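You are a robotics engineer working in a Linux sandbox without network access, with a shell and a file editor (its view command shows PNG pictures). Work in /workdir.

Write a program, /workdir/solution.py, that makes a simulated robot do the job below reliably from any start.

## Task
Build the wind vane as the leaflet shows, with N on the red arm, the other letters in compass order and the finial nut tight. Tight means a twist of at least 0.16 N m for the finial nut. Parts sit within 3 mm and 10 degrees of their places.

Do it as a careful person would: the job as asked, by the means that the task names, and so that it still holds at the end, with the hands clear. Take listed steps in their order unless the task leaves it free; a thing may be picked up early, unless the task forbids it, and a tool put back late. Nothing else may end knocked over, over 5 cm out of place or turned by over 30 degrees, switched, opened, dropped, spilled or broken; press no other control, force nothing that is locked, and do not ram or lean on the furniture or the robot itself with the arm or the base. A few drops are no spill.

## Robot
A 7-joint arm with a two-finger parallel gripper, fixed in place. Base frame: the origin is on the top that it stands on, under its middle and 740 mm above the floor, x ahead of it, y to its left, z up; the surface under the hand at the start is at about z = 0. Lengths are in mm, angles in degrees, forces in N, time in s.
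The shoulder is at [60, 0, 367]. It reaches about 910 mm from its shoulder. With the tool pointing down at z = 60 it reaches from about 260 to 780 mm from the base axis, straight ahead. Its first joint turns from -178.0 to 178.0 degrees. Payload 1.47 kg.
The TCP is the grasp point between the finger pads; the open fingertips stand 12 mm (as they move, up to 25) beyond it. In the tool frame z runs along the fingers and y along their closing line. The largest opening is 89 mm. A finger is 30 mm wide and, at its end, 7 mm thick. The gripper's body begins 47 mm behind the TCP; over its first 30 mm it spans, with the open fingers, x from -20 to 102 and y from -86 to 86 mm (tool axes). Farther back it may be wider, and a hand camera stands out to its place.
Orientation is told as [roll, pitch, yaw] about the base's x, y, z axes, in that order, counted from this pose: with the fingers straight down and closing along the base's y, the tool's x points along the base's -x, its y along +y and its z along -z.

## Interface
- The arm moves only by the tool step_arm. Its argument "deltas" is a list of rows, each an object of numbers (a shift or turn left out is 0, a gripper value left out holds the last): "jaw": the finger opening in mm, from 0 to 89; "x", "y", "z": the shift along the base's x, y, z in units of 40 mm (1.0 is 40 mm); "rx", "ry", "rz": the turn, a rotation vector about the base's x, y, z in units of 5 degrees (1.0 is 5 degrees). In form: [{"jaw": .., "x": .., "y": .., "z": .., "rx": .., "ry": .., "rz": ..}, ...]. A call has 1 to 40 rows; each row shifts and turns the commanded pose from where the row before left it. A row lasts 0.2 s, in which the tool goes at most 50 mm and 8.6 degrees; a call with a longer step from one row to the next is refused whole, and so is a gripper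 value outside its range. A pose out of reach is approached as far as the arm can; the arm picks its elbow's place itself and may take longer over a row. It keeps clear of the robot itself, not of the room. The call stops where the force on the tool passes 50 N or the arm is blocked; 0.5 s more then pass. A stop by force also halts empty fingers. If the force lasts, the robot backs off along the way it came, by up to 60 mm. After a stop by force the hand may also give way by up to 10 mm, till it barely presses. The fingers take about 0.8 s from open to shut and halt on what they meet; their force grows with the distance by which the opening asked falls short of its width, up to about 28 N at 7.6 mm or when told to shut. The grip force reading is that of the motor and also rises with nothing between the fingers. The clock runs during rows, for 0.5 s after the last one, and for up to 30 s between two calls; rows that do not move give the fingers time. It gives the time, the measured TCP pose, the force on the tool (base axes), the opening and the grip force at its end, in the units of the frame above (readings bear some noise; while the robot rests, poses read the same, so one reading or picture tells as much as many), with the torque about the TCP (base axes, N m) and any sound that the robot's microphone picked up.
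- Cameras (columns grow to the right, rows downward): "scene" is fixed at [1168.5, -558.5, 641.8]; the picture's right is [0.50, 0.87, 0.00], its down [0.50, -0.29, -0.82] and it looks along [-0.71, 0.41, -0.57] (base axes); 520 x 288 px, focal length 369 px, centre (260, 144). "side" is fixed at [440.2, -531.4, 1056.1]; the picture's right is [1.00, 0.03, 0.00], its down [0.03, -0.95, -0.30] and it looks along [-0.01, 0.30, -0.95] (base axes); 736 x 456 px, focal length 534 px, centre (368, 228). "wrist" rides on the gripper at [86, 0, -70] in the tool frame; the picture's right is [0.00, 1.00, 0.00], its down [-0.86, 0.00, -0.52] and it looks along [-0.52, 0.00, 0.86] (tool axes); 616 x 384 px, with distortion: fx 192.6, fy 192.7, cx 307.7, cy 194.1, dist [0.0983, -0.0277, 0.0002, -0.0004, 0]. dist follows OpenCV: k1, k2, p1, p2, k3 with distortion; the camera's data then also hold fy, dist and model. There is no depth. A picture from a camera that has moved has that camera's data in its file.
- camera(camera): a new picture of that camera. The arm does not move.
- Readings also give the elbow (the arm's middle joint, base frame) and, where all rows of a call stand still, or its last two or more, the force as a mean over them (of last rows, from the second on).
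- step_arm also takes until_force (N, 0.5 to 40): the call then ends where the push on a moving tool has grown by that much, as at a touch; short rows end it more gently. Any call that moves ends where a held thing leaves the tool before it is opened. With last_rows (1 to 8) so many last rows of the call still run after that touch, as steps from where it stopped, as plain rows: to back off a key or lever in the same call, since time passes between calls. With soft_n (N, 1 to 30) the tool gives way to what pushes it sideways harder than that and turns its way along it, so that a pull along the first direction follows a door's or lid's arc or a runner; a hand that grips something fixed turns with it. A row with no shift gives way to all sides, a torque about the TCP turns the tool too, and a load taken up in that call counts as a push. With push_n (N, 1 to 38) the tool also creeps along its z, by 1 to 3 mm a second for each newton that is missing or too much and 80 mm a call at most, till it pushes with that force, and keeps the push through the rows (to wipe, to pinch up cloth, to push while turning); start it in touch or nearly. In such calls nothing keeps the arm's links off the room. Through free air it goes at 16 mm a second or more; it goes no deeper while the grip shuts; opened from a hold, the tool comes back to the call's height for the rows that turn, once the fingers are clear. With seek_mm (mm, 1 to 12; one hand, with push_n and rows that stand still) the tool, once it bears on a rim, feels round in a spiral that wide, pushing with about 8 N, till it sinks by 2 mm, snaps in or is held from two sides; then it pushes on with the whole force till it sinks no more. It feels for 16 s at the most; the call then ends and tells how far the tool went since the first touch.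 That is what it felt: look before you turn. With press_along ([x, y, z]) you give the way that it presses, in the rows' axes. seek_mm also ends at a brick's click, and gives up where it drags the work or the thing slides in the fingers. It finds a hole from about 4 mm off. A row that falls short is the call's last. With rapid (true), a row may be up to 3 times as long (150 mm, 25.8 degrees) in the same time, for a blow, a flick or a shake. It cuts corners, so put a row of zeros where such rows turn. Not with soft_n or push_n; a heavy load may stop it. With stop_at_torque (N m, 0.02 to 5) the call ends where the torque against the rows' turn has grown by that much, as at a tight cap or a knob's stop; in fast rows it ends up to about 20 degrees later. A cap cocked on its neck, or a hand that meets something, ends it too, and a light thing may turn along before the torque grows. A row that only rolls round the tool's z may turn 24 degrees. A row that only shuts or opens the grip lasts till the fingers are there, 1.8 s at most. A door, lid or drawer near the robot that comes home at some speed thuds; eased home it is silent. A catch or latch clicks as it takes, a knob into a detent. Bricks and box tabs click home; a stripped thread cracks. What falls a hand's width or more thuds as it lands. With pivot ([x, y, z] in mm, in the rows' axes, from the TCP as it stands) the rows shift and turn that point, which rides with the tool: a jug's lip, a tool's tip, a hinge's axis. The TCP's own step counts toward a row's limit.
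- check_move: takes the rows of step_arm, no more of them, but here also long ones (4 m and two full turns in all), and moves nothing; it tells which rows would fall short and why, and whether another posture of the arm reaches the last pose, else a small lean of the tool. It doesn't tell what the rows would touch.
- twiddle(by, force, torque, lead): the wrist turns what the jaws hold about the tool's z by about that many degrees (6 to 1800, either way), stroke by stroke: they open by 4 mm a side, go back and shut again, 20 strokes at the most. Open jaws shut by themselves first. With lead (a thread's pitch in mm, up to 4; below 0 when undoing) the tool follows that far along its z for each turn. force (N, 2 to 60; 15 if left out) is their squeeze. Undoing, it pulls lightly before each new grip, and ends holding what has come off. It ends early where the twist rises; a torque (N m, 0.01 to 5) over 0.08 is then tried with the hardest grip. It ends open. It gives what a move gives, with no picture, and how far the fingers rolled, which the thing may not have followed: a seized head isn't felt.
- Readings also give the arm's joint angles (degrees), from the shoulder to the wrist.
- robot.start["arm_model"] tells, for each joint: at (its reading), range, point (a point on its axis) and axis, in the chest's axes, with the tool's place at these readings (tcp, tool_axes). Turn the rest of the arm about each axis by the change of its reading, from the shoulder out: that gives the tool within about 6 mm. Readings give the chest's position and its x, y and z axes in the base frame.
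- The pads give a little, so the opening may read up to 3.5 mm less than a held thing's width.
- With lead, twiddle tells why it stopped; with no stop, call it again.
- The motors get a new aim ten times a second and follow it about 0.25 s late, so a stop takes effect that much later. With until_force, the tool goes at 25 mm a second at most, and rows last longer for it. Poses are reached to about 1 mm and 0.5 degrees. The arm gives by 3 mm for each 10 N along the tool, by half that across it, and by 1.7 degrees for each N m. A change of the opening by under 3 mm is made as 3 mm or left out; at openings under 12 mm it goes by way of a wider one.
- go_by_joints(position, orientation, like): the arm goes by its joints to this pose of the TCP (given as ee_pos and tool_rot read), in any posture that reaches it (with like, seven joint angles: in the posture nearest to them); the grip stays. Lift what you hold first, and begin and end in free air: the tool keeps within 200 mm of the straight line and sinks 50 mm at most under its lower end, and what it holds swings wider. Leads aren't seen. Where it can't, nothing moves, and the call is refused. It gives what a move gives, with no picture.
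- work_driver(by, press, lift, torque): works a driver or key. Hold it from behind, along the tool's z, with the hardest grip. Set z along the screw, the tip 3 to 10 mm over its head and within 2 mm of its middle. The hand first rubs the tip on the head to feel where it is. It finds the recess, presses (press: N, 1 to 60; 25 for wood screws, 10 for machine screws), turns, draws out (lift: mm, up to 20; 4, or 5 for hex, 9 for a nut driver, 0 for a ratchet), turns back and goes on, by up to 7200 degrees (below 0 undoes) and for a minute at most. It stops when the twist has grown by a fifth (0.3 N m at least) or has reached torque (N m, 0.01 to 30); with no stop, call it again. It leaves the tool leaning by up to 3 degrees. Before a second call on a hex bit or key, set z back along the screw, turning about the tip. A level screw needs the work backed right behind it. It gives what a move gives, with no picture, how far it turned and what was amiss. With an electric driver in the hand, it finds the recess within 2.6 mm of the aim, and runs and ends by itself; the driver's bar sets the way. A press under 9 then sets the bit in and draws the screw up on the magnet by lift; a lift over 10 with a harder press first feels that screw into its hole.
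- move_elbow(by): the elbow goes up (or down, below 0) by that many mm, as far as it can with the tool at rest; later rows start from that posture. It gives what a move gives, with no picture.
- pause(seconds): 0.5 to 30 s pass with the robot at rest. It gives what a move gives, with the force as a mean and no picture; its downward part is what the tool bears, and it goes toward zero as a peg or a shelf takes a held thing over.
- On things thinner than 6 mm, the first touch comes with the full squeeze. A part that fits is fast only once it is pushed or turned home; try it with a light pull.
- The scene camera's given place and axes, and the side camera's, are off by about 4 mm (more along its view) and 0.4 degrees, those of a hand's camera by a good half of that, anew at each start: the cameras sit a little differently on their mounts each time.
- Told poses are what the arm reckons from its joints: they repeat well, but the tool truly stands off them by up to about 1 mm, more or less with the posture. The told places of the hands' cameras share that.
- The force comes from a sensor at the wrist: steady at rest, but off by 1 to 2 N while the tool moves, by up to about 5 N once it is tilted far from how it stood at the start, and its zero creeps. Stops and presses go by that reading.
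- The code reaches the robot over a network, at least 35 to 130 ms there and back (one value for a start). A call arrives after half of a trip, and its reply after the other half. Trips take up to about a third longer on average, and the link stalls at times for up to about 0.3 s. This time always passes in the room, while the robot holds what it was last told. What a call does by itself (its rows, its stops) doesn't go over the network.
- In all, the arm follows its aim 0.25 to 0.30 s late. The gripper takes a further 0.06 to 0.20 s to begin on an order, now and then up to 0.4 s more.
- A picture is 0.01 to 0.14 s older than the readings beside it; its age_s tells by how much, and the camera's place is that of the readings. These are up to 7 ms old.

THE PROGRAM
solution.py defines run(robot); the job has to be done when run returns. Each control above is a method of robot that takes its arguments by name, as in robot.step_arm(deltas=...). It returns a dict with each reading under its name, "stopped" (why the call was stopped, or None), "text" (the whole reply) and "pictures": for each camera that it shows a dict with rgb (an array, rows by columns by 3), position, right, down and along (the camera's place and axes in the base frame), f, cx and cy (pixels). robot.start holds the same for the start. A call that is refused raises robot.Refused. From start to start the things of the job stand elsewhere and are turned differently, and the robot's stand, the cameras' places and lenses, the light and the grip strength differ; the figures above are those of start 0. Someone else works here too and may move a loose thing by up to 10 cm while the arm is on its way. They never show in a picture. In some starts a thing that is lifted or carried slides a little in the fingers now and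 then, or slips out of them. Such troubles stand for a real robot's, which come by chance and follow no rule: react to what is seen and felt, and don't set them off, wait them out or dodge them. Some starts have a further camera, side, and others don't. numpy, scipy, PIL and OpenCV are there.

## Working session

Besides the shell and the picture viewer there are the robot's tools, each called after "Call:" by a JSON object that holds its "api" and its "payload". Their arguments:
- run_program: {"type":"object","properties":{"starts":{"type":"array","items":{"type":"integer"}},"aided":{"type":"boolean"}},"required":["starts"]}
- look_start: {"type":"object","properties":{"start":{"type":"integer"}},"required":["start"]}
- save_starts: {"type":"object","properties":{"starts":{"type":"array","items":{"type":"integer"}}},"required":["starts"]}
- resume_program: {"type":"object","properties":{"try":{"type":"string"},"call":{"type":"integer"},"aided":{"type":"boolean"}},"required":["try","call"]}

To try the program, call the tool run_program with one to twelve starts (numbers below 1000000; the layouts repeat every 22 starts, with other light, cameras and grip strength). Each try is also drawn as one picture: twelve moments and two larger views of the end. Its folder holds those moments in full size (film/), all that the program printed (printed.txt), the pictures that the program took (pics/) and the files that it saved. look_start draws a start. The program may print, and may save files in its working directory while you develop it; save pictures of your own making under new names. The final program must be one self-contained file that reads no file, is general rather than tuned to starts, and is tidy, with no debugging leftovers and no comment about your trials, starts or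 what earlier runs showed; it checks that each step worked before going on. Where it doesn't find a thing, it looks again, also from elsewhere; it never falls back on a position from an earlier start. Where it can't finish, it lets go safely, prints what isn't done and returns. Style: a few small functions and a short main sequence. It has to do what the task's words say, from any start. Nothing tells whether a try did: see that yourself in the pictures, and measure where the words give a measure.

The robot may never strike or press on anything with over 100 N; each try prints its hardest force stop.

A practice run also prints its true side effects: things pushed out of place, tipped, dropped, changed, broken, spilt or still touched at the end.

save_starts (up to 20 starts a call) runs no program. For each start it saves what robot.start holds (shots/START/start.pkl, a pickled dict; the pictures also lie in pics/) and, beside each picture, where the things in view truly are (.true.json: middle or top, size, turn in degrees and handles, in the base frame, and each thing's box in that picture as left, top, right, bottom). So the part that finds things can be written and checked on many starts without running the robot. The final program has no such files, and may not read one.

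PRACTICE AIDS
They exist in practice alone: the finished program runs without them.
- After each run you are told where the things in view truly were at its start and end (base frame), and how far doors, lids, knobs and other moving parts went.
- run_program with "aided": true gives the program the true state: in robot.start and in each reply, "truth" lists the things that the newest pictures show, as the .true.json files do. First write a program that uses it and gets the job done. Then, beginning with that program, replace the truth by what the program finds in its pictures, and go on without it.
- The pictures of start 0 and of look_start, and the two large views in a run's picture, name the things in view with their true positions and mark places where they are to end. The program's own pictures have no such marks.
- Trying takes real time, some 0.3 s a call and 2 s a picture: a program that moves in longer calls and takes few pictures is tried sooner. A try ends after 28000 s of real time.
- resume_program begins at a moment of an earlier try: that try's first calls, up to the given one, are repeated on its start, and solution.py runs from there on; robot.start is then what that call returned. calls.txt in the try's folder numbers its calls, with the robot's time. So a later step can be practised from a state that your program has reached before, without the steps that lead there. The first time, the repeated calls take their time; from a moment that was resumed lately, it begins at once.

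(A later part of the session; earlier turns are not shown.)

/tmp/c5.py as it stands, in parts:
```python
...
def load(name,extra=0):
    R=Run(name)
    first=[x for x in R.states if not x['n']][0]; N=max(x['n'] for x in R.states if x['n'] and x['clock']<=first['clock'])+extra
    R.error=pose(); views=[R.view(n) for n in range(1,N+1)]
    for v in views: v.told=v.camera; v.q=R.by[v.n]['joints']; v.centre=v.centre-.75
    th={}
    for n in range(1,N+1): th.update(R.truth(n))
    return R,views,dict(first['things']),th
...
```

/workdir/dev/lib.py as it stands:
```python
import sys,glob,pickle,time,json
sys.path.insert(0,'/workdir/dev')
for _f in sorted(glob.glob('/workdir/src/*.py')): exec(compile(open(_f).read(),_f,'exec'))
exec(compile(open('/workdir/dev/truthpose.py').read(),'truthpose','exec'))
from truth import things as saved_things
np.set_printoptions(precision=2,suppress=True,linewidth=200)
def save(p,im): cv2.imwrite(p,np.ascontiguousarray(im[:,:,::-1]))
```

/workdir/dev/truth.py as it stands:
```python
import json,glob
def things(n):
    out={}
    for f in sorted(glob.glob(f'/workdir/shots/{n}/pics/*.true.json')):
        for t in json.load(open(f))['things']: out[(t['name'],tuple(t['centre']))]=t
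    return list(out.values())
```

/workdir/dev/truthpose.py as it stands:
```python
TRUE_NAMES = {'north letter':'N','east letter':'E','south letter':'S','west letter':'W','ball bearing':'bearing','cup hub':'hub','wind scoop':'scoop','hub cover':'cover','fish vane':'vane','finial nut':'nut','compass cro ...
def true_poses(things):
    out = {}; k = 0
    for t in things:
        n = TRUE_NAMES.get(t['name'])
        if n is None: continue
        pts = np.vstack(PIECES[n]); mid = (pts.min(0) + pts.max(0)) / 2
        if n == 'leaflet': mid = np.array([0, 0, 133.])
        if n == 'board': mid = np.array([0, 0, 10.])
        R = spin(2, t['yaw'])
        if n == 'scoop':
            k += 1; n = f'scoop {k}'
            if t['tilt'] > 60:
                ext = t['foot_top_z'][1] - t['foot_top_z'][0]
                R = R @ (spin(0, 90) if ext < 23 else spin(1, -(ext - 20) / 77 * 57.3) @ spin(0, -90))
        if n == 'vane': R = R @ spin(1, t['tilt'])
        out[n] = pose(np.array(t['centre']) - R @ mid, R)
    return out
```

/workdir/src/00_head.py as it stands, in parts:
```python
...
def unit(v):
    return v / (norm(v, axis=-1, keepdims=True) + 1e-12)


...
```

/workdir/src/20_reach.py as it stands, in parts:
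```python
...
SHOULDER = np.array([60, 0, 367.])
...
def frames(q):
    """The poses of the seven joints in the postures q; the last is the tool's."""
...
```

```bash
cd /workdir; cat > /tmp/t.py <<'E'
exec(open('/workdir/dev/lib.py').read())
import pickle
np.set_printoptions(precision=0,suppress=True,linewidth=200)
A=[]
for s in (4,11,2,7):
    rows=pickle.load(open(f'/workdir/runs/030_start{s}/hops.pkl','rb')); A+=[(s,i,*r) for i,r in enumerate(rows)]
from collections import Counter
print(Counter((r[6] or '')[:110] for r in A))
for r in A:
    s,i,q0,q,q1,dt,stop=r
    if stop and 'REFUSED' not in stop: print(s,i,q0,q,q1,round(dt,1),stop[:60])
ok=[r for r in A if not r[6]]
dev=np.array([abs(r[3]-r[4]).max() for r in ok]); print(np.histogram(dev,[0,.5,1,2,5,10,20,50,400]))
for r in [r for r in ok if abs(r[3]-r[4]).max()>5][:40]:
    s,i,q0,q,q1,dt,stop=r; print(s,i,q0,q,q1,round(dt,1))
E
OMP_NUM_THREADS=1 python /tmp/t.py
```

```text
Counter({'': 1271, 'REFUSED it found no way there; nothing moved': 26, 'the arm was blocked; the commanded pose is now the measured one': 6, 'the arm was blocked (forearm on something outside); the commanded pose is now the measured one': 2, 'the arm was blocked (hand on something outside); the commanded pose is now the measured one': 2, 'the force on the tool passed its limit at 81 N (the readings are from after the stop); the commanded pose is n': 1, 'the force on the tool passed its limit at 63 N (the readings are from after the stop); the commanded pose is n': 1, 'the force on the tool passed its limit at 66 N (the readings are from after the stop); the commanded pose is n': 1, 'the force on the tool passed its limit at 119 N (the readings are from after the stop); the commanded pose is ': 1, 'the force on the tool passed its limit at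 259 N (the readings are from after the stop); the commanded pose is ': 1})
7 27 [ 44. -28. -24.  50. 134.  35. -27.] [ 81. -66. -31.  46. 127.  36. -36.] [ 58. -43. -27.  48. 131.  35. -32.] 1.3 the force on the tool passed its limit at 81 N (the readings
7 28 [ 58. -43. -27.  48. 131.  35. -32.] [ 88. -74. -33.  45. 125.  36. -39.] [ 59. -43. -27.  48. 132.  35. -32.] 0.9 the arm was blocked; the commanded pose is now the measured 
7 29 [ 59. -43. -27.  48. 132.  35. -32.] [ 88. -74. -33.  45. 125.  35. -39.] [ 59. -44. -27.  48. 132.  35. -33.] 0.9 the arm was blocked; the commanded pose is now the measured 
7 30 [ 59. -44. -27.  48. 132.  35. -33.] [ 88. -74. -33.  45. 126.  35. -39.] [ 60. -44. -27.  48. 132.  35. -32.] 0.9 the arm was blocked (forearm on something outside); the comm
7 31 [ 60. -44. -27.  48. 132.  35. -32.] [ 89. -74. -33.  45. 126.  35. -39.] [ 61. -44. -27.  48. 132.  35. -32.] 0.9 the arm was blocked; the commanded pose is now the measured 
7 32 [ 69. -27. -48.  20. 130.  29. -14.] [ 83. -50. -61.  28. 135.   7. -24.] [ 82. -40. -55.  21. 131.  14. -21.] 1.8 the force on the tool passed its limit at 63 N (the readings
7 33 [ 82. -39. -58.  20. 131.  14. -19.] [ 99. -68. -50.  28. 126.  25.  -2.] [ 89. -44. -58.  19. 133.  15. -18.] 1.6 the force on the tool passed its limit at 66 N (the readings
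7 34 [ 89. -44. -58.  19. 133.  15. -18.] [102. -70. -50.  28. 127.  26.  -2.] [ 94. -52. -55.  22. 132.  18. -14.] 1.1 the force on the tool passed its limit at 119 N (the reading
7 35 [ 94. -52. -55.  22. 132.  18. -14.] [115. -96. -42.  36. 121.  36.  14.] [ 94. -52. -54.  23. 132.  18. -14.] 0.9 the arm was blocked; the commanded pose is now the measured 
7 36 [ 94. -52. -54.  23. 132.  18. -14.] [115. -96. -42.  36. 121.  36.  14.] [ 94. -52. -54.  23. 131.  18. -12.] 0.9 the arm was blocked; the commanded pose is now the measured 
7 37 [ 94. -52. -54.  23. 131.  18. -12.] [115. -96. -42.  36. 121.  36.  14.] [ 93. -53. -52.  25. 131.  19. -13.] 1.0 the arm was blocked (hand on something outside); the command
7 38 [ 93. -53. -52.  25. 131.  19. -13.] [115. -96. -42.  36. 121.  36.  14.] [ 94. -53. -54.  23. 130.  19.  -9.] 0.9 the arm was blocked (hand on something outside); the command
7 39 [ 94. -53. -54.  23. 130.  19.  -9.] [115. -96. -42.  36. 121.  36.  14.] [ 96. -54. -52.  25. 130.  20. -10.] 0.9 the arm was blocked; the commanded pose is now the measured 
7 156 [ -82.   51.   61.  122. -161.  -85.   27.] [ -89.   74.   81.  125. -160.  -83.   41.] [  32.  -34.  -79.  139.   25.   94. -142.] 6.3 the arm was blocked (forearm on something outside); the comm
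7 160 [-44.  44.  28. 133. -82. -11. -26.] [-25.  39.  66. 129. -86. -25. -23.] [-37.  42.  36. 132. -81. -16. -27.] 1.6 the force on the tool passed its limit at 259 N (the reading
(array([ 42,  78, 126, 369, 369, 114, 123,  50]), array([  0.,   0.,   1.,   2.,   5.,  10.,  20.,  50., 400.]))
4 4 [-68.  12. 114. 130. -64. 130. -46.] [-89.  16. 137. 131. -67. 135. -34.] [-84.  18. 132. 131. -68. 137. -33.] 1.2
4 5 [-84.  18. 132. 131. -68. 137. -33.] [-111.   21.  160.  133.  -71.  139.  -23.] [-104.   22.  155.  133.  -72.  142.  -22.] 1.3
4 6 [-104.   22.  155.  133.  -72.  142.  -22.] [-111.   21.  160.  133.  -71.  139.  -23.] [-104.   22.  154.  133.  -72.  142.  -22.] 0.8
4 7 [-104.   22.  154.  133.  -72.  142.  -22.] [-111.   21.  160.  133.  -71.  139.  -23.] [-104.   22.  154.  133.  -72.  142.  -22.] 0.9
4 9 [ -77.   51.  137.  146. -117.  129.  -22.] [ -49.   83.  118.  160. -163.  117.  -23.] [ -66.   57.  130.  157. -138.  103.    0.] 1.3
4 10 [ -66.   57.  130.  157. -138.  103.    0.] [ -49.   83.  118.  160. -163.  117.  -23.] [ -66.   57.  130.  157. -138.  102.   -0.] 0.8
4 11 [ -66.   57.  130.  157. -138.  102.   -0.] [ -49.   83.  118.  160. -163.  117.  -23.] [ -66.   57.  130.  157. -138.  102.   -0.] 0.9
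4 12 [ -66.   57.  130.  157. -138.  102.   -0.] [ -49.   83.  118.  160. -163.  117.  -23.] [ -66.   57.  130.  157. -138.  102.   -0.] 0.8
4 13 [ -66.   57.  130.  157. -138.  102.   -0.] [ -49.   83.  118.  160. -163.  117.  -23.] [ -66.   57.  130.  157. -138.  102.   -0.] 0.9
4 14 [ -66.   57.  130.  157. -138.  102.   -0.] [ -49.   83.  118.  160. -163.  117.  -23.] [ -66.   57.  130.  157. -138.  102.   -0.] 0.9
4 15 [ -66.   57.  130.  157. -138.  102.   -0.] [ -49.   83.  118.  160. -163.  117.  -23.] [ -66.   57.  130.  157. -138.  102.   -0.] 0.9
4 18 [-126.   24.  110.  137. -132.   64.   25.] [-161.    2.  103.  127. -128.   40.   41.] [-153.    5.   96.  127. -128.   42.   39.] 1.4
4 19 [-153.    5.   96.  127. -128.   42.   39.] [-161.    2.  103.  127. -128.   40.   41.] [-152.    8.   96.  128. -128.   44.   36.] 0.9
4 20 [-152.    8.   96.  128. -128.   44.   36.] [-161.    2.  103.  127. -128.   40.   41.] [-151.   11.   96.  128. -128.   46.   35.] 1.0
4 21 [-151.   11.   96.  128. -128.   46.   35.] [-161.    2.  103.  127. -128.   40.   41.] [-150.   12.   96.  128. -129.   47.   34.] 0.9
4 22 [-150.   12.   96.  128. -129.   47.   34.] [-161.    2.  103.  127. -128.   40.   41.] [-150.   14.   96.  128. -129.   48.   33.] 0.8
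4 23 [-150.   14.   96.  128. -129.   48.   33.] [-161.    2.  103.  127. -128.   40.   41.] [-154.    5.   97.  127. -128.   42.   39.] 1.0
4 26 [-147.    1.   99.  134. -135.   72.  -94.] [-147.   -1.  102.  137. -138.   88. -161.] [-138.  -10.   91.  136. -134.   82. -156.] 2.0
4 27 [-138.  -10.   91.  136. -134.   82. -156.] [-147.   -1.  102.  137. -138.   88. -161.] [-138.  -15.   91.  136. -132.   79. -154.] 1.0
4 28 [-138.  -15.   91.  136. -132.   79. -154.] [-147.   -1.  102.  137. -138.   88. -161.] [-138.  -18.   90.  135. -130.   76. -152.] 0.9
4 29 [-138.  -18.   90.  135. -130.   76. -152.] [-147.   -1.  102.  137. -138.   88. -161.] [-139.  -22.   90.  135. -129.   74. -150.] 0.9
4 30 [-139.  -22.   90.  135. -129.   74. -150.] [-147.   -1.  102.  137. -138.   88. -161.] [-139.  -24.   89.  135. -128.   72. -149.] 0.9
4 31 [-139.  -24.   89.  135. -128.   72. -149.] [-147.   -1.  102.  137. -138.   88. -161.] [-139.   -4.   94.  137. -137.   86. -160.] 1.3
4 33 [-142.  -36.   71.  129. -144.   30. -163.] [-146.  -69.   49.  120. -152.  -27. -166.] [  -8.  -44.  -25.  143. -103.   88.   96.] 5.9
4 42 [  14.   24.  -65.  113. -113.   59.  106.] [   2.   61.  -85.  101. -133.   45.  115.] [ -10.   32.  -57.  105. -146.   63.   95.] 1.6
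4 43 [ -10.   32.  -57.  105. -146.   63.   95.] [ -10.   65.  -81.   97. -149.   47.  110.] [ -20.   42.  -58.   99. -159.   58.   89.] 1.0
4 45 [ -15.   66.  -79.   94. -157.   45.  103.] [  -9.   98. -105.   89. -153.   31.  124.] [  -7.   66.  -80.   93. -158.   44.   91.] 1.1
4 46 [  -7.   66.  -80.   93. -158.   44.   91.] [  -9.   98. -105.   89. -153.   31.  124.] [  -8.   63.  -78.   93. -159.   46.   87.] 1.0
4 47 [  -8.   63.  -78.   93. -159.   46.   87.] [  -9.   98. -105.   89. -153.   31.  124.] [  -8.   60.  -76.   94. -160.   46.   85.] 0.9
4 48 [  -8.   60.  -76.   94. -160.   46.   85.] [  23.   57. -107.  114. -134.   20.  102.] [  30.   40. -104.  118. -131.   32.   85.] 2.0
4 54 [  73.   44. -153.  167.  -51.  -45.  -88.] [  77.   40. -153.  172.  -38.  -43. -169.] [  52.   50. -138.  168.  -51.  -57. -148.] 2.0
4 55 [  52.   50. -138.  168.  -51.  -57. -148.] [  77.   40. -153.  172.  -38.  -43. -169.] [  52.   50. -138.  168.  -51.  -57. -148.] 0.8
4 63 [  71.   26. -118.  147.   71.   -4. -137.] [  93.   29. -151.  172.   28.  -28. -135.] [  89.   31. -149.  173.   21.  -27. -128.] 1.8
4 64 [  89.   31. -149.  173.   21.  -27. -128.] [  90.   22. -142.  167.  -19.  -56. -118.] [  84.   24. -137.  166.  -20.  -57. -115.] 2.0
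4 70 [  88.   -0. -120.  149.  -12.  -82.   98.] [  92.   -5. -120.  145.    4.  -80.  166.] [  85.   -6. -112.  145.    4.  -80.  165.] 2.2
4 71 [  85.   -6. -112.  145.    4.  -80.  165.] [  92.   -5. -120.  145.    4.  -80.  166.] [  85.   -6. -112.  145.    4.  -80.  164.] 0.8
4 72 [  85.   -6. -112.  145.    4.  -80.  164.] [  96.  -16. -104.  150.  -12.  -82.  158.] [ 92. -21. -99. 150. -13. -81. 153.] 2.6
4 73 [ 92. -21. -99. 150. -13. -81. 153.] [  96.  -16. -104.  150.  -12.  -82.  158.] [ 93. -21. -99. 150. -12. -81. 153.] 1.6
4 74 [ 93. -21. -99. 150. -12. -81. 153.] [  96.  -16. -104.  150.  -12.  -82.  158.] [ 92. -21. -99. 150. -12. -81. 153.] 0.9
4 75 [ 92. -21. -99. 150. -12. -81. 153.] [  96.  -16. -104.  150.  -12.  -82.  158.] [ 92. -21. -99. 150. -12. -81. 153.] 0.8
```

```bash
cd /workdir; cat > /tmp/t.py <<'E'
exec(open('/workdir/dev/lib.py').read())
import pickle
np.set_printoptions(precision=0,suppress=True,linewidth=200)
A=[]
for s in (4,11,2,7):
    rows=pickle.load(open(f'/workdir/runs/030_start{s}/hops.pkl','rb')); A+=[(s,i,*r) for i,r in enumerate(rows)]
ok=[r for r in A if not r[6] or r[1]==156]
last=None
for r in [r for r in ok if abs(r[3]-r[4]).max()>40]:
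    s,i,q0,q,q1,dt,stop=r
    if last is not None and abs(q-last).max()<3: continue
    last=q; F=frames(q); print(s,i,q0,q,q1,round(dt,1),'elbow',F[3,:3,3],'tcp',F[6,:3,3])
E
OMP_NUM_THREADS=1 python /tmp/t.py
```

```text
4 33 [-142.  -36.   71.  129. -144.   30. -163.] [-146.  -69.   49.  120. -152.  -27. -166.] [  -8.  -44.  -25.  143. -103.   88.   96.] 5.9 elbow [299. 114. 502.] tcp [ 188. -409.  577.]
4 80 [ 92. -21. -99. 150. -12. -81. 153.] [ 135.  -45. -107.  143.  -27.  -91.  127.] [ 51. -20. -35. 154. 163.  80. -17.] 5.1 elbow [ 249. -119.  563.] tcp [525. 183. 536.]
4 102 [ 80.  18. -53. 122. -35. -43.  73.] [ 82. -12. -36. 165. -38. -86.  82.] [ 54. -52.  -2. 167. 142.  55. -73.] 4.3 elbow [ 88. -26. 662.] tcp [216. 360. 547.]
4 114 [ 75. -54. -22. 150.  81. -25.  72.] [117. -78. -18. 157.  87. -40.  25.] [ 85. -67. -15. 147. 135. -12. -17.] 3.4 elbow [ 199. -239.  477.] tcp [262. 282. 581.]
4 137 [ 22.  69. -90.  52.  86.  25.  86.] [ 27.  55. -53.  72.  79. -32.  85.] [ -6.  46.   9.  65.  56. -55.  63.] 2.8 elbow [309.  79. 509.] tcp [ 779. -218.  561.]
4 138 [ -6.  46.   9.  65.  56. -55.  63.] [ 31.  41. -16.  92.  72. -89.  84.] [-93. -37. 100. 118. -93.  66. -95.] 4.6 elbow [264. 107. 555.] tcp [632. -23. 529.]
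4 140 [-49. -10.  60. 109. -40.  15. -34.] [ -9.  16.  22. 100.  16. -37.  25.] [  67.   21.  -72.   85.  172.   13. -106.] 5.2 elbow [187.   0. 636.] tcp [752.  61. 674.]
4 143 [ 41.  33. -31.  90. 101. -56.  24.] [ 31.  41. -16.  92.  72. -89.  84.] [-93. -37. 100. 118. -93.  66. -94.] 4.7 elbow [264. 107. 555.] tcp [632. -23. 529.]
4 181 [-136.  -66.   87.  137.  -12.  -89. -129.] [-140.  -88.   76.  136.   -5.  -92. -105.] [-139.  -38.  104.  139.  -19.  -82. -159.] 1.4 elbow [316. 151. 389.] tcp [ 604. -132.  467.]
4 185 [-117.   15.  113.  151.  -48.  -49. -124.] [-94.  59. 119. 161. -82. -20. -78.] [ -0. -23.  10. 156. -74. -75. -59.] 3.1 elbow [  91. -241.  539.] tcp [293. 301. 518.]
4 202 [ -68.   55.  110.  156.   86.   47. -138.] [ -72.   95.  117.  169.   46.   47. -131.] [-148.   36.  174.  164.   87.  123. -156.] 2.4 elbow [ 197. -264.  368.] tcp [ 65. 268. 537.]
4 221 [-24.  78. 106.  74.  47. -72. -33.] [-42.  88. 138.  70.  31. -75. -23.] [-58.  51.  85.  79.  70. -46.  13.] 1.9 elbow [ 300. -169.  418.] tcp [ 750. -253.  503.]
4 222 [-58.  51.  85.  79.  70. -46.  13.] [-59.  75. 128.  73.  42. -62.   1.] [-73.  39.  83.  83.  64. -33.  42.] 2.2 elbow [ 236. -214.  476.] tcp [ 700. -338.  621.]
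4 223 [-73.  39.  83.  83.  64. -33.  42.] [-66.  68. 127.  75.  39. -56.  15.] [-81.  39.  92.  84.  48. -35.  58.] 1.1 elbow [ 203. -222.  505.] tcp [ 658. -367.  713.]
4 242 [-65.  41.  57. 115.  58. -87. 169.] [-49.  61.  92. 135.   6. -84. 169.] [  -3.  -13.   16.  138. -166.   50.   50.] 6.7 elbow [ 267. -158.  511.] tcp [618. 108. 514.]
4 292 [ -78.   56.  114.  134. -125.  -34.  115.] [ -34.   98.  109.  139. -135.    7.  149.] [ 53. -34.  -4. 151. 123.  63. -35.] 9.0 elbow [ 330. -122.  342.] tcp [222. 423. 566.]
11 42 [ -78.  -53.   92.  127.  127.  -13. -108.] [ -93.  -94.   74.  121.  154.    1. -144.] [-90. -50.  95. 134.  60. -46. -74.] 2.2 elbow [126. 290. 360.] tcp [593. -16. 553.]
11 43 [-90. -50.  95. 134.  60. -46. -74.] [ -92.  -72.   85.  128.  107.  -22. -109.] [ -18.   13.   39.  126.   63.  -92. -118.] 3.0 elbow [120. 276. 462.] tcp [540. -90. 556.]
11 98 [115. -89. -50.  43. 119. -44. -13.] [ 121. -103.  -19.   37.  138.  -39.   12.] [  93.  -46. -125.   88.  122.   59.  130.] 4.4 elbow [ 226. -246.  349.] tcp [ 647. -461.  553.]
11 100 [ 104.  -53. -104.   73.  135.   35.  100.] [112. -78. -62.  55. 137.  -2.  56.] [104. -51. -99.  68. 133.  21. 105.] 1.0 elbow [ 209. -244.  451.] tcp [ 735. -363.  691.]
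11 101 [104. -51. -99.  68. 133.  21. 105.] [112. -77. -59.  52. 135.  -9.  58.] [100. -52. -92.  69. 122.  15. 112.] 1.1 elbow [ 207. -242.  460.] tcp [ 721. -358.  702.]
11 102 [100. -52. -92.  69. 122.  15. 112.] [110. -78. -55.  53. 130. -12.  62.] [ 97. -55. -87.  70. 117.  14. 115.] 0.9 elbow [ 199. -247.  458.] tcp [ 703. -374.  707.]
11 112 [ 152.  -63. -108.   96. -162.  -44.   81.] [ 163.  -95.  -80.  105. -146.  -18.   81.] [ 38.  30.   0. 108. -57. -89.  59.] 3.7 elbow [355. -37. 352.] tcp [342. 493. 538.]
11 124 [ 106.   58. -115.  134.  -82.  -17.   51.] [  90.   98. -124.  138.  -73.  -18.   53.] [  32.  -16.  -10.  142. -120.   78.   39.] 4.4 elbow [104. 294. 353.] tcp [564. -17. 535.]
11 186 [  75.   34. -157.  133. -138.  -73.   99.] [  67.   69. -148.  120. -119.  -61.   90.] [ 21. -52. -14. 141. -73.  70.  15.] 5.2 elbow [187. 224. 516.] tcp [ 406. -170.  572.]
11 190 [  48.   64. -107.  116.  -92.  -19.   63.] [  58.  103. -139.  107. -100.  -49.   81.] [ 103.   44. -110.  126.  -77.   28.   17.] 1.8 elbow [244. 232. 340.] tcp [609. -57. 535.]
11 261 [  16.   92. -129.   65.   67.   62.   -2.] [  20.  102. -167.   77.   60.  118.  -23.] [ 64.  44. -91.  80. -23.  95.  30.] 3.3 elbow [343.  91. 356.] tcp [ 506. -148.  589.]
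11 262 [ 64.  44. -91.  80. -23.  95.  30.] [  42.   73. -129.   79.   19.  106.    3.] [ 62.  31. -94.  78. -26. 109.  40.] 1.1 elbow [289. 151. 484.] tcp [ 411. -197.  620.]
11 306 [-47.  54. 121. 134.  49. -24. -96.] [ -46.   74.  122.  130.   49.  -19. -171.] [ -35.  -27.   52.  129.  127.   71. -175.] 3.4 elbow [ 282. -168.  473.] tcp [480. 376. 592.]
2 10 [ 111.  -58.  -56.  142. -145.  -49. -122.] [ 136.  -80.  -61.  134. -155.  -91.  -91.] [ 68. -36. -47. 136.  30. 144.  38.] 5.8 elbow [ 296. -165.  443.] tcp [ 96.  66. 526.]
2 49 [ -91.   14.   81.  132. -111.  -56. -106.] [ -73.   54.   93.  149. -102.  -27. -110.] [ 71. -45. -37. 158.  92.  35.  91.] 6.0 elbow [ 180. -208.  543.] tcp [324. 321. 442.]
2 62 [-47.  77.  98. 122. -34.  23.  84.] [-35.  96. 103. 113. -29.  35. 165.] [-39.  72.  95. 114.  15.  32. 135.] 1.9 elbow [ 329. -127.  350.] tcp [464. 438. 456.]
2 68 [-77. -10.  96. 138.  -3. -27. 102.] [-83. -52.  95. 136.   8. -41.  93.] [-86. -81.  76. 134. -24. -45. 143.] 2.1 elbow [ 82. 239. 543.] tcp [636. 207. 442.]
2 69 [-86. -81.  76. 134. -24. -45. 143.] [-88. -94.  94. 134.  18. -54.  83.] [ -14.   12.   43.  134. -163.   68.  162.] 3.7 elbow [104. 293. 342.] tcp [630. 238. 391.]
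2 73 [-86. -49.  82. 140. -37.  -0.  79.] [-105.  -83.   49.  172.    4.   -8.  122.] [-79. -38.  49. 158.  81. -52.  41.] 3.6 elbow [172. 267. 437.] tcp [ 215. -327.  549.]
2 105 [-123.  -56.   87.  140.  135.  -34. -105.] [-113.  -99.   71.  153.  147.   12. -115.] [-62. -15.  39. 161.  53. -75. -65.] 2.4 elbow [219. 250. 339.] tcp [ 313. -314.  532.]
2 138 [-90.  63. 124. 107. 158. -76.  84.] [-63.  98. 113. 116. 165. -71.  65.] [ 25.  -8. -39. 135.  53. 112. 169.] 7.1 elbow [ 238. -238.  348.] tcp [322. 144. 420.]
2 154 [ 52.  40.  -8.  71.  88. -37. -17.] [ 53.  62. -10.  33.  86. -13. -56.] [ 59.  58. -46.  58. -17. -18.  75.] 3.0 elbow [237. 221. 457.] tcp [708. 569. 509.]
2 155 [ 59.  58. -46.  58. -17. -18.  75.] [ 56.  60. -28.  46.  35. -16.  10.] [ 60.  63. -62.  50. -19. -16.  92.] 2.2 elbow [235. 216. 472.] tcp [709. 569. 562.]
2 168 [ 56.  53. -89. 127. 142. -66. -58.] [ 80.  68. -74.  93. 122. -91. -54.] [103.  37. -68. 117. -73. 116. 132.] 6.4 elbow [160. 264. 462.] tcp [441. 103. 554.]
2 216 [-89. -27.  76. 108. 130. -86. 100.] [-96.  -8. 102. 139.  78. -78.  49.] [ -33.  -35.   28.  150.  -99.   58. -150.] 7.2 elbow [117.  48. 655.] tcp [ 446. -194.  528.]
2 244 [ -81.    7.  137.  132.   67.  -35. -152.] [-123.  -25.  102.  135.   76.  -82. -141.] [ -41.  -29.   26.  148. -110.   85.   18.] 6.2 elbow [176.  85. 628.] tcp [ 361. -286.  598.]
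2 288 [-161.  -96.   69.   86.  -53.  -26. -102.] [-166. -102.   36.  113.  -30.  -75. -147.] [-128.   16.  112.  114. -146.   28. -161.] 3.3 elbow [354.  44. 347.] tcp [ 639. -247.  574.]
2 293 [-140.  -23.   86.  114. -105.   -7. -158.] [-153.  -63.   61.  113.  -68.  -41. -152.] [-114.  -16.   60.  111. -114.    6. -145.] 1.3 elbow [303.  72. 524.] tcp [ 489. -437.  562.]
2 294 [-114.  -16.   60.  111. -114.    6. -145.] [-140.  -59.   48.  112.  -72.  -35. -146.] [-108.  -32.   47.  108. -114.   -3. -130.] 1.1 elbow [263. 120. 548.] tcp [ 479. -372.  689.]
2 295 [-108.  -32.   47.  108. -114.   -3. -130.] [-137.  -67.   42.  110.  -72.  -39. -138.] [-100.  -38.   45.  108. -113.   -2. -128.] 1.0 elbow [269. 150. 517.] tcp [ 514. -292.  728.]
7 24 [ 121.  -55. -120.   41.   94.  -44.  -84.] [119. -80. -80.  41. 107.  -4. -65.] [-27.  48. -14.  59. 151.  35.  -9.] 4.9 elbow [ 245. -225.  428.] tcp [ 785. -461.  487.]
7 69 [  95.  -68.  -56.  115.  100.  -37. -164.] [ 126. -100.  -34.  114.   72.  -77. -169.] [  95.  -67.  -57.  115.  101.  -36. -164.] 0.8 elbow [ 257. -223.  361.] tcp [608. -16. 519.]
7 156 [ -82.   51.   61.  122. -161.  -85.   27.] [ -89.   74.   81.  125. -160.  -83.   41.] [  32.  -34.  -79.  139.   25.   94. -142.] 6.3 elbow [ 118. -283.  440.] tcp [277.  28. 416.]
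7 205 [ 108.  -33. -146.   81.   57.  -25.   86.] [ 122.  -28. -172.   89.   35.  -20.  120.] [ 104.  -35. -139.   80.   60.  -27.   79.] 0.8 elbow [ 165. -152.  601.] tcp [ 471. -654.  527.]
7 222 [160. -60. -84.  88. 141. -79. 130.] [173. -98. -58.  65. 163. -69.  95.] [ -43.   59.   86.  110.   49.   66. -128.] 7.1 elbow [357.   7. 351.] tcp [423. 380. 494.]
7 274 [-138.  -84.   59.   43. -115.  -60. -100.] [-138. -101.   23.   44. -102.  -57. -122.] [ -14.   45.   59.   96. -137.   90.  116.] 5.4 elbow [293. 185. 359.] tcp [764. 171. 443.]
```

```bash
cd /workdir; cat > /tmp/t.py <<'E'
exec(open('/workdir/dev/lib.py').read())
import pickle
np.set_printoptions(precision=0,suppress=True,linewidth=200)
A=[]
for s in (4,11,2,7):
    rows=pickle.load(open(f'/workdir/runs/030_start{s}/hops.pkl','rb')); A+=[(s,i,*r) for i,r in enumerate(rows)]
ok=[r for r in A if not r[6] or r[1]==156 or 'REFUSED' in r[6]]
U=[];last=None
for r in ok:
    if last is not None and abs(r[3]-last).max()<3: continue
    last=r[3]; U.append(r)
print(len(U))
def swivel(q):
    F=frames(q); e=F[3,:3,3]-SHOULDER; w=unit(F[4,:3,3]-SHOULDER); p=unit(e-w*(e@w)); up=unit(Z-w*w[2]); return np.degrees(np.arccos(p@up))
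rows=[]
for s,i,q0,q,q1,dt,stop in U:
    P=frames(np.linspace(q0,q,20))[:,6,:3,3]; sink=min(P[0,2],P[-1,2])-P[:,2].min()
    rows.append((abs(q-q1).max() if not stop or i==156 else -1,frames(q)[3,2,3],frames(q1)[3,2,3],swivel(q),swivel(q1),q[5],sink,abs(q[[0,2,4,6]]).max(),q[3],abs(q[1]),s,i))
D=np.array(rows); dev=D[:,0]
def table(col,bins,name,sel=None):
    print(name); sel=np.ones(len(D),bool) if sel is None else sel
    for a,b in zip(bins,bins[1:]):
        m=(D[:,col]>=a)&(D[:,col]<b)&sel
        if m.any(): print('  %5d..%5d n=%3d refused %2d med %4.1f >10: %3d >25: %3d >60: %3d'%(a,b,m.sum(),(dev[m]<0).sum(),np.median(dev[m]),(dev[m]>10).sum(),(dev[m]>25).sum(),(dev[m]>60).sum()))
table(1,[300,380,420,460,500,540,580,620,700],'elbow z')
table(3,[0,20,40,50,60,70,80,90,120,181],'swivel')
g=D[:,3]<60
table(5,[-95,-88,-84,-80,-75,-70,-60,-30,0,60,120,150],'J6',g)
g&=D[:,5]>-75
table(7,[0,120,140,150,160,165,175],'roll max',g)
table(8,[30,45,60,100,150,165,180],'J4',g)
table(6,[0,5,10,20,30,50,200],'sink',g)
for k in np.flatnonzero(g&((dev>25)|(dev<0))): print(D[k],U[k][2],U[k][3],U[k][4])
E
OMP_NUM_THREADS=1 python /tmp/t.py
```

```text
734
elbow z
    300..  380 n= 44 refused  4 med 33.2 >10:  29 >25:  26 >60:  16
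    380..  420 n= 23 refused  2 med  3.2 >10:   4 >25:   3 >60:   0
    420..  460 n= 54 refused  2 med  3.3 >10:  15 >25:  12 >60:   8
    460..  500 n= 46 refused  1 med  4.6 >10:  15 >25:  10 >60:   5
    500..  540 n= 72 refused  0 med  4.2 >10:  21 >25:  14 >60:   6
    540..  580 n= 80 refused  3 med  2.6 >10:  17 >25:  13 >60:   6
    580..  620 n= 88 refused  2 med  2.1 >10:   4 >25:   2 >60:   0
    620..  700 n=327 refused 10 med  2.8 >10:  23 >25:   7 >60:   4
swivel
      0..   20 n=287 refused 10 med  2.9 >10:  29 >25:  11 >60:   6
     20..   40 n=150 refused  4 med  2.2 >10:   4 >25:   2 >60:   2
     40..   50 n= 53 refused  2 med  2.8 >10:   4 >25:   4 >60:   4
     50..   60 n= 47 refused  0 med  2.0 >10:  10 >25:   8 >60:   2
     60..   70 n= 53 refused  1 med  3.6 >10:  13 >25:   8 >60:   3
     70..   80 n= 46 refused  1 med  4.8 >10:  14 >25:   8 >60:   6
     80..   90 n= 16 refused  1 med  3.1 >10:   6 >25:   6 >60:   4
     90..  120 n= 51 refused  4 med 29.1 >10:  34 >25:  27 >60:  11
    120..  181 n= 31 refused  1 med  5.6 >10:  14 >25:  13 >60:   7
J6
    -95..  -88 n= 44 refused  3 med  2.5 >10:   8 >25:   6 >60:   5
    -88..  -84 n= 44 refused  2 med  2.4 >10:   3 >25:   1 >60:   1
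    -84..  -80 n= 33 refused  4 med  1.3 >10:   2 >25:   2 >60:   1
    -80..  -75 n= 27 refused  0 med  3.5 >10:   4 >25:   1 >60:   1
    -75..  -70 n= 29 refused  1 med  2.6 >10:   2 >25:   1 >60:   0
    -70..  -60 n= 40 refused  3 med  2.6 >10:   3 >25:   0 >60:   0
    -60..  -30 n=107 refused  0 med  2.9 >10:   8 >25:   5 >60:   2
    -30..    0 n= 74 refused  0 med  4.0 >10:  14 >25:   8 >60:   4
      0..   60 n= 99 refused  3 med  1.8 >10:   0 >25:   0 >60:   0
     60..  120 n= 34 refused  0 med  2.0 >10:   2 >25:   0 >60:   0
    120..  150 n=  6 refused  0 med  4.7 >10:   1 >25:   1 >60:   0
roll max
      0..  120 n=161 refused  5 med  1.9 >10:  14 >25:  13 >60:   6
    120..  140 n= 60 refused  2 med  2.4 >10:   1 >25:   0 >60:   0
    140..  150 n= 46 refused  0 med  2.9 >10:   2 >25:   1 >60:   0
    150..  160 n= 40 refused  0 med  2.8 >10:   2 >25:   0 >60:   0
    160..  165 n= 34 refused  0 med  4.5 >10:   4 >25:   0 >60:   0
    165..  175 n= 48 refused  0 med  4.5 >10:   7 >25:   1 >60:   0
J4
     30..   45 n= 17 refused  1 med  2.8 >10:   2 >25:   1 >60:   1
     45..   60 n= 10 refused  0 med  3.3 >10:   1 >25:   1 >60:   1
     60..  100 n= 65 refused  0 med  3.0 >10:   8 >25:   3 >60:   1
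    100..  150 n=237 refused  2 med  2.3 >10:  12 >25:   3 >60:   2
    150..  165 n= 36 refused  1 med  2.3 >10:   2 >25:   2 >60:   1
    165..  180 n= 24 refused  3 med  4.6 >10:   5 >25:   5 >60:   0
sink
      0..    5 n=356 refused  6 med  2.6 >10:  30 >25:  15 >60:   6
      5..   10 n= 12 refused  0 med  2.8 >10:   0 >25:   0 >60:   0
     10..   20 n= 12 refused  1 med  2.4 >10:   0 >25:   0 >60:   0
     20..   30 n=  5 refused  0 med  2.1 >10:   0 >25:   0 >60:   0
     30..   50 n=  4 refused  0 med  0.8 >10:   0 >25:   0 >60:   0
[ -1. 564. 612.  33.  26.  45.   0. 117. 135.  58.   4.  34.] [  -8.  -44.  -25.  143. -103.   88.   96.] [ -43.  -58.  -12.  135. -117.   45.   30.] [  -8.  -44.  -25.  143. -103.   88.   96.]
[ 25. 622. 584.  19.  36. -43.   0. 169. 172.  40.   4.  54.] [  73.   44. -153.  167.  -51.  -45.  -88.] [  77.   40. -153.  172.  -38.  -43. -169.] [  52.   50. -138.  168.  -51.  -57. -148.]
[ 38. 662. 621.   3.  32. -73.   0.  75. 173.   4.   4.  90.] [ 76. -10. -59. 156.  15. -33.  22.] [ 75.  -4. -49. 173. -26. -73.  13.] [112. -32. -79. 176. -11. -65. -18.]
[ -1. 459. 554.  41.  42.  48.  14.  58.  36.  65.   4. 100.] [ 72.  46. -62.  81. -30.   2.  61.] [ 58.  65. -45.  36. -54.  48.  38.] [ 72.  46. -62.  81. -30.   2.  61.]
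[ 61. 509. 533.  41.   7. -32.   0.  85.  72.  55.   4. 137.] [ 22.  69. -90.  52.  86.  25.  86.] [ 27.  55. -53.  72.  79. -32.  85.] [ -6.  46.   9.  65.  56. -55.  63.]
[156. 636. 636.   6.  25. -37.   0.  25. 100.  16.   4. 140.] [-49. -10.  60. 109. -40.  15. -34.] [ -9.  16.  22. 100.  16. -37.  25.] [  67.   21.  -72.   85.  172.   13. -106.]
[108. 539. 657.  55.   4. -20.   0. 119. 161.  59.   4. 185.] [-117.   15.  113.  151.  -48.  -49. -124.] [-94.  59. 119. 161. -82. -20. -78.] [ -0. -23.  10. 156. -74. -75. -59.]
[ -1. 578. 652.  38.  19. -63.   0. 135. 173.  51.   4. 290.] [-119.   20.  121.  128. -125.  -70.   90.] [-111.   51.  135.  173. -106.  -63.   94.] [-119.   20.  121.  128. -125.  -70.   90.]
[ 39. 542. 574.  55.  22. 135.   0.  73.  61.  50.  11. 264.] [  66.   28. -102.   77.  -22.  115.   44.] [ 64.  50. -73.  61. -36. 135.   5.] [ 48.  37. -34.  57. -55. 147.  18.]
[201. 543. 605.  54.  31. -27.   0. 110. 149.  54.   2.  49.] [ -91.   14.   81.  132. -111.  -56. -106.] [ -73.   54.   93.  149. -102.  -27. -110.] [ 71. -45. -37. 158.  92.  35.  91.]
[ -1. 617. 665.  14.   0.  18.   0.  34. 162.  24.   2.  51.] [ 41. -10.  -2. 160.  46.  26.  40.] [  9.  24.  34. 162.  -0.  18. -12.] [ 41. -10.  -2. 160.  46.  26.  40.]
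[ 51. 543. 425.  52.  85. -41.   0.  95. 136.  52.   2.  68.] [-77. -10.  96. 138.  -3. -27. 102.] [-83. -52.  95. 136.   8. -41.  93.] [-86. -81.  76. 134. -24. -45. 143.]
[ 29. 542. 614.  50.  30. -30.   0.  92. 165.  60.   2.  74.] [-79. -38.  49. 158.  81. -52.  41.] [-92. -60.  49. 165.  42. -30.  81.] [-72. -41.  40. 159.  62. -48.  53.]
[ 28. 541. 613.  51.  30. -30.   0.  92. 165.  60.   2.  76.] [-80. -38.  50. 158.  82. -51.  42.] [-92. -60.  49. 165.  43. -30.  82.] [-72. -41.  41. 160.  62. -48.  53.]
[ 29. 539. 612.  51.  31. -29.   0.  93. 165.  61.   2.  78.] [-81. -39.  51. 158.  82. -50.  42.] [-93. -61.  50. 165.  43. -29.  82.] [-73. -42.  42. 159.  63. -47.  53.]
[ 29. 552. 630.  52.  23. -31.   0. 100. 157.  57.   2. 106.] [-62. -15.  39. 161.  53. -75. -65.] [-87. -57.  55. 157. 100. -31. -90.] [-58. -36.  35. 158.  87. -59. -87.]
[ 34. 660. 660.   2.   1. -12.   0. 143.  98.   1.   2. 123.] [-88.   6.  61.  88. 148. -32.  12.] [-128.   -1.   95.   98.  143.  -12.   26.] [-94.  -1.  65. 102. 121. -12.  49.]
[130. 457. 491.   9.  38. -13.   0.  86.  33.  62.   2. 154.] [ 52.  40.  -8.  71.  88. -37. -17.] [ 53.  62. -10.  33.  86. -13. -56.] [ 59.  58. -46.  58. -17. -18.  75.]
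[ 82. 472. 480.  24.  54. -16.   0.  56.  46.  60.   2. 155.] [ 59.  58. -46.  58. -17. -18.  75.] [ 56.  60. -28.  46.  35. -16.  10.] [ 60.  63. -62.  50. -19. -16.  92.]
[ -1. 653. 615.  11.  38. -74.   0. 113. 166.  11.   2. 202.] [-87. -35.  74. 128. 148. -90.  50.] [-113.  -11.   97.  166.  113.  -74.   -8.] [-87. -35.  74. 128. 148. -90.  50.]
[ -1. 661. 659.   8.   4. -69.   0. 127. 170.  10.   2. 219.] [-79.  -4.  93. 163. -17. -26. -51.] [-103.   10.  127.  170.   25.  -69.   -3.] [-79.  -4.  93. 163. -17. -26. -51.]
[ -1. 596. 662.  38.   4. -65.   0. 113. 130.  49.   7. 163.] [ -50.   -5.   42.  129. -100.  -45.  -23.] [ -82.  -49.   24.  130. -113.  -65.  -25.] [ -50.   -5.   42.  129. -100.  -45.  -23.]
```

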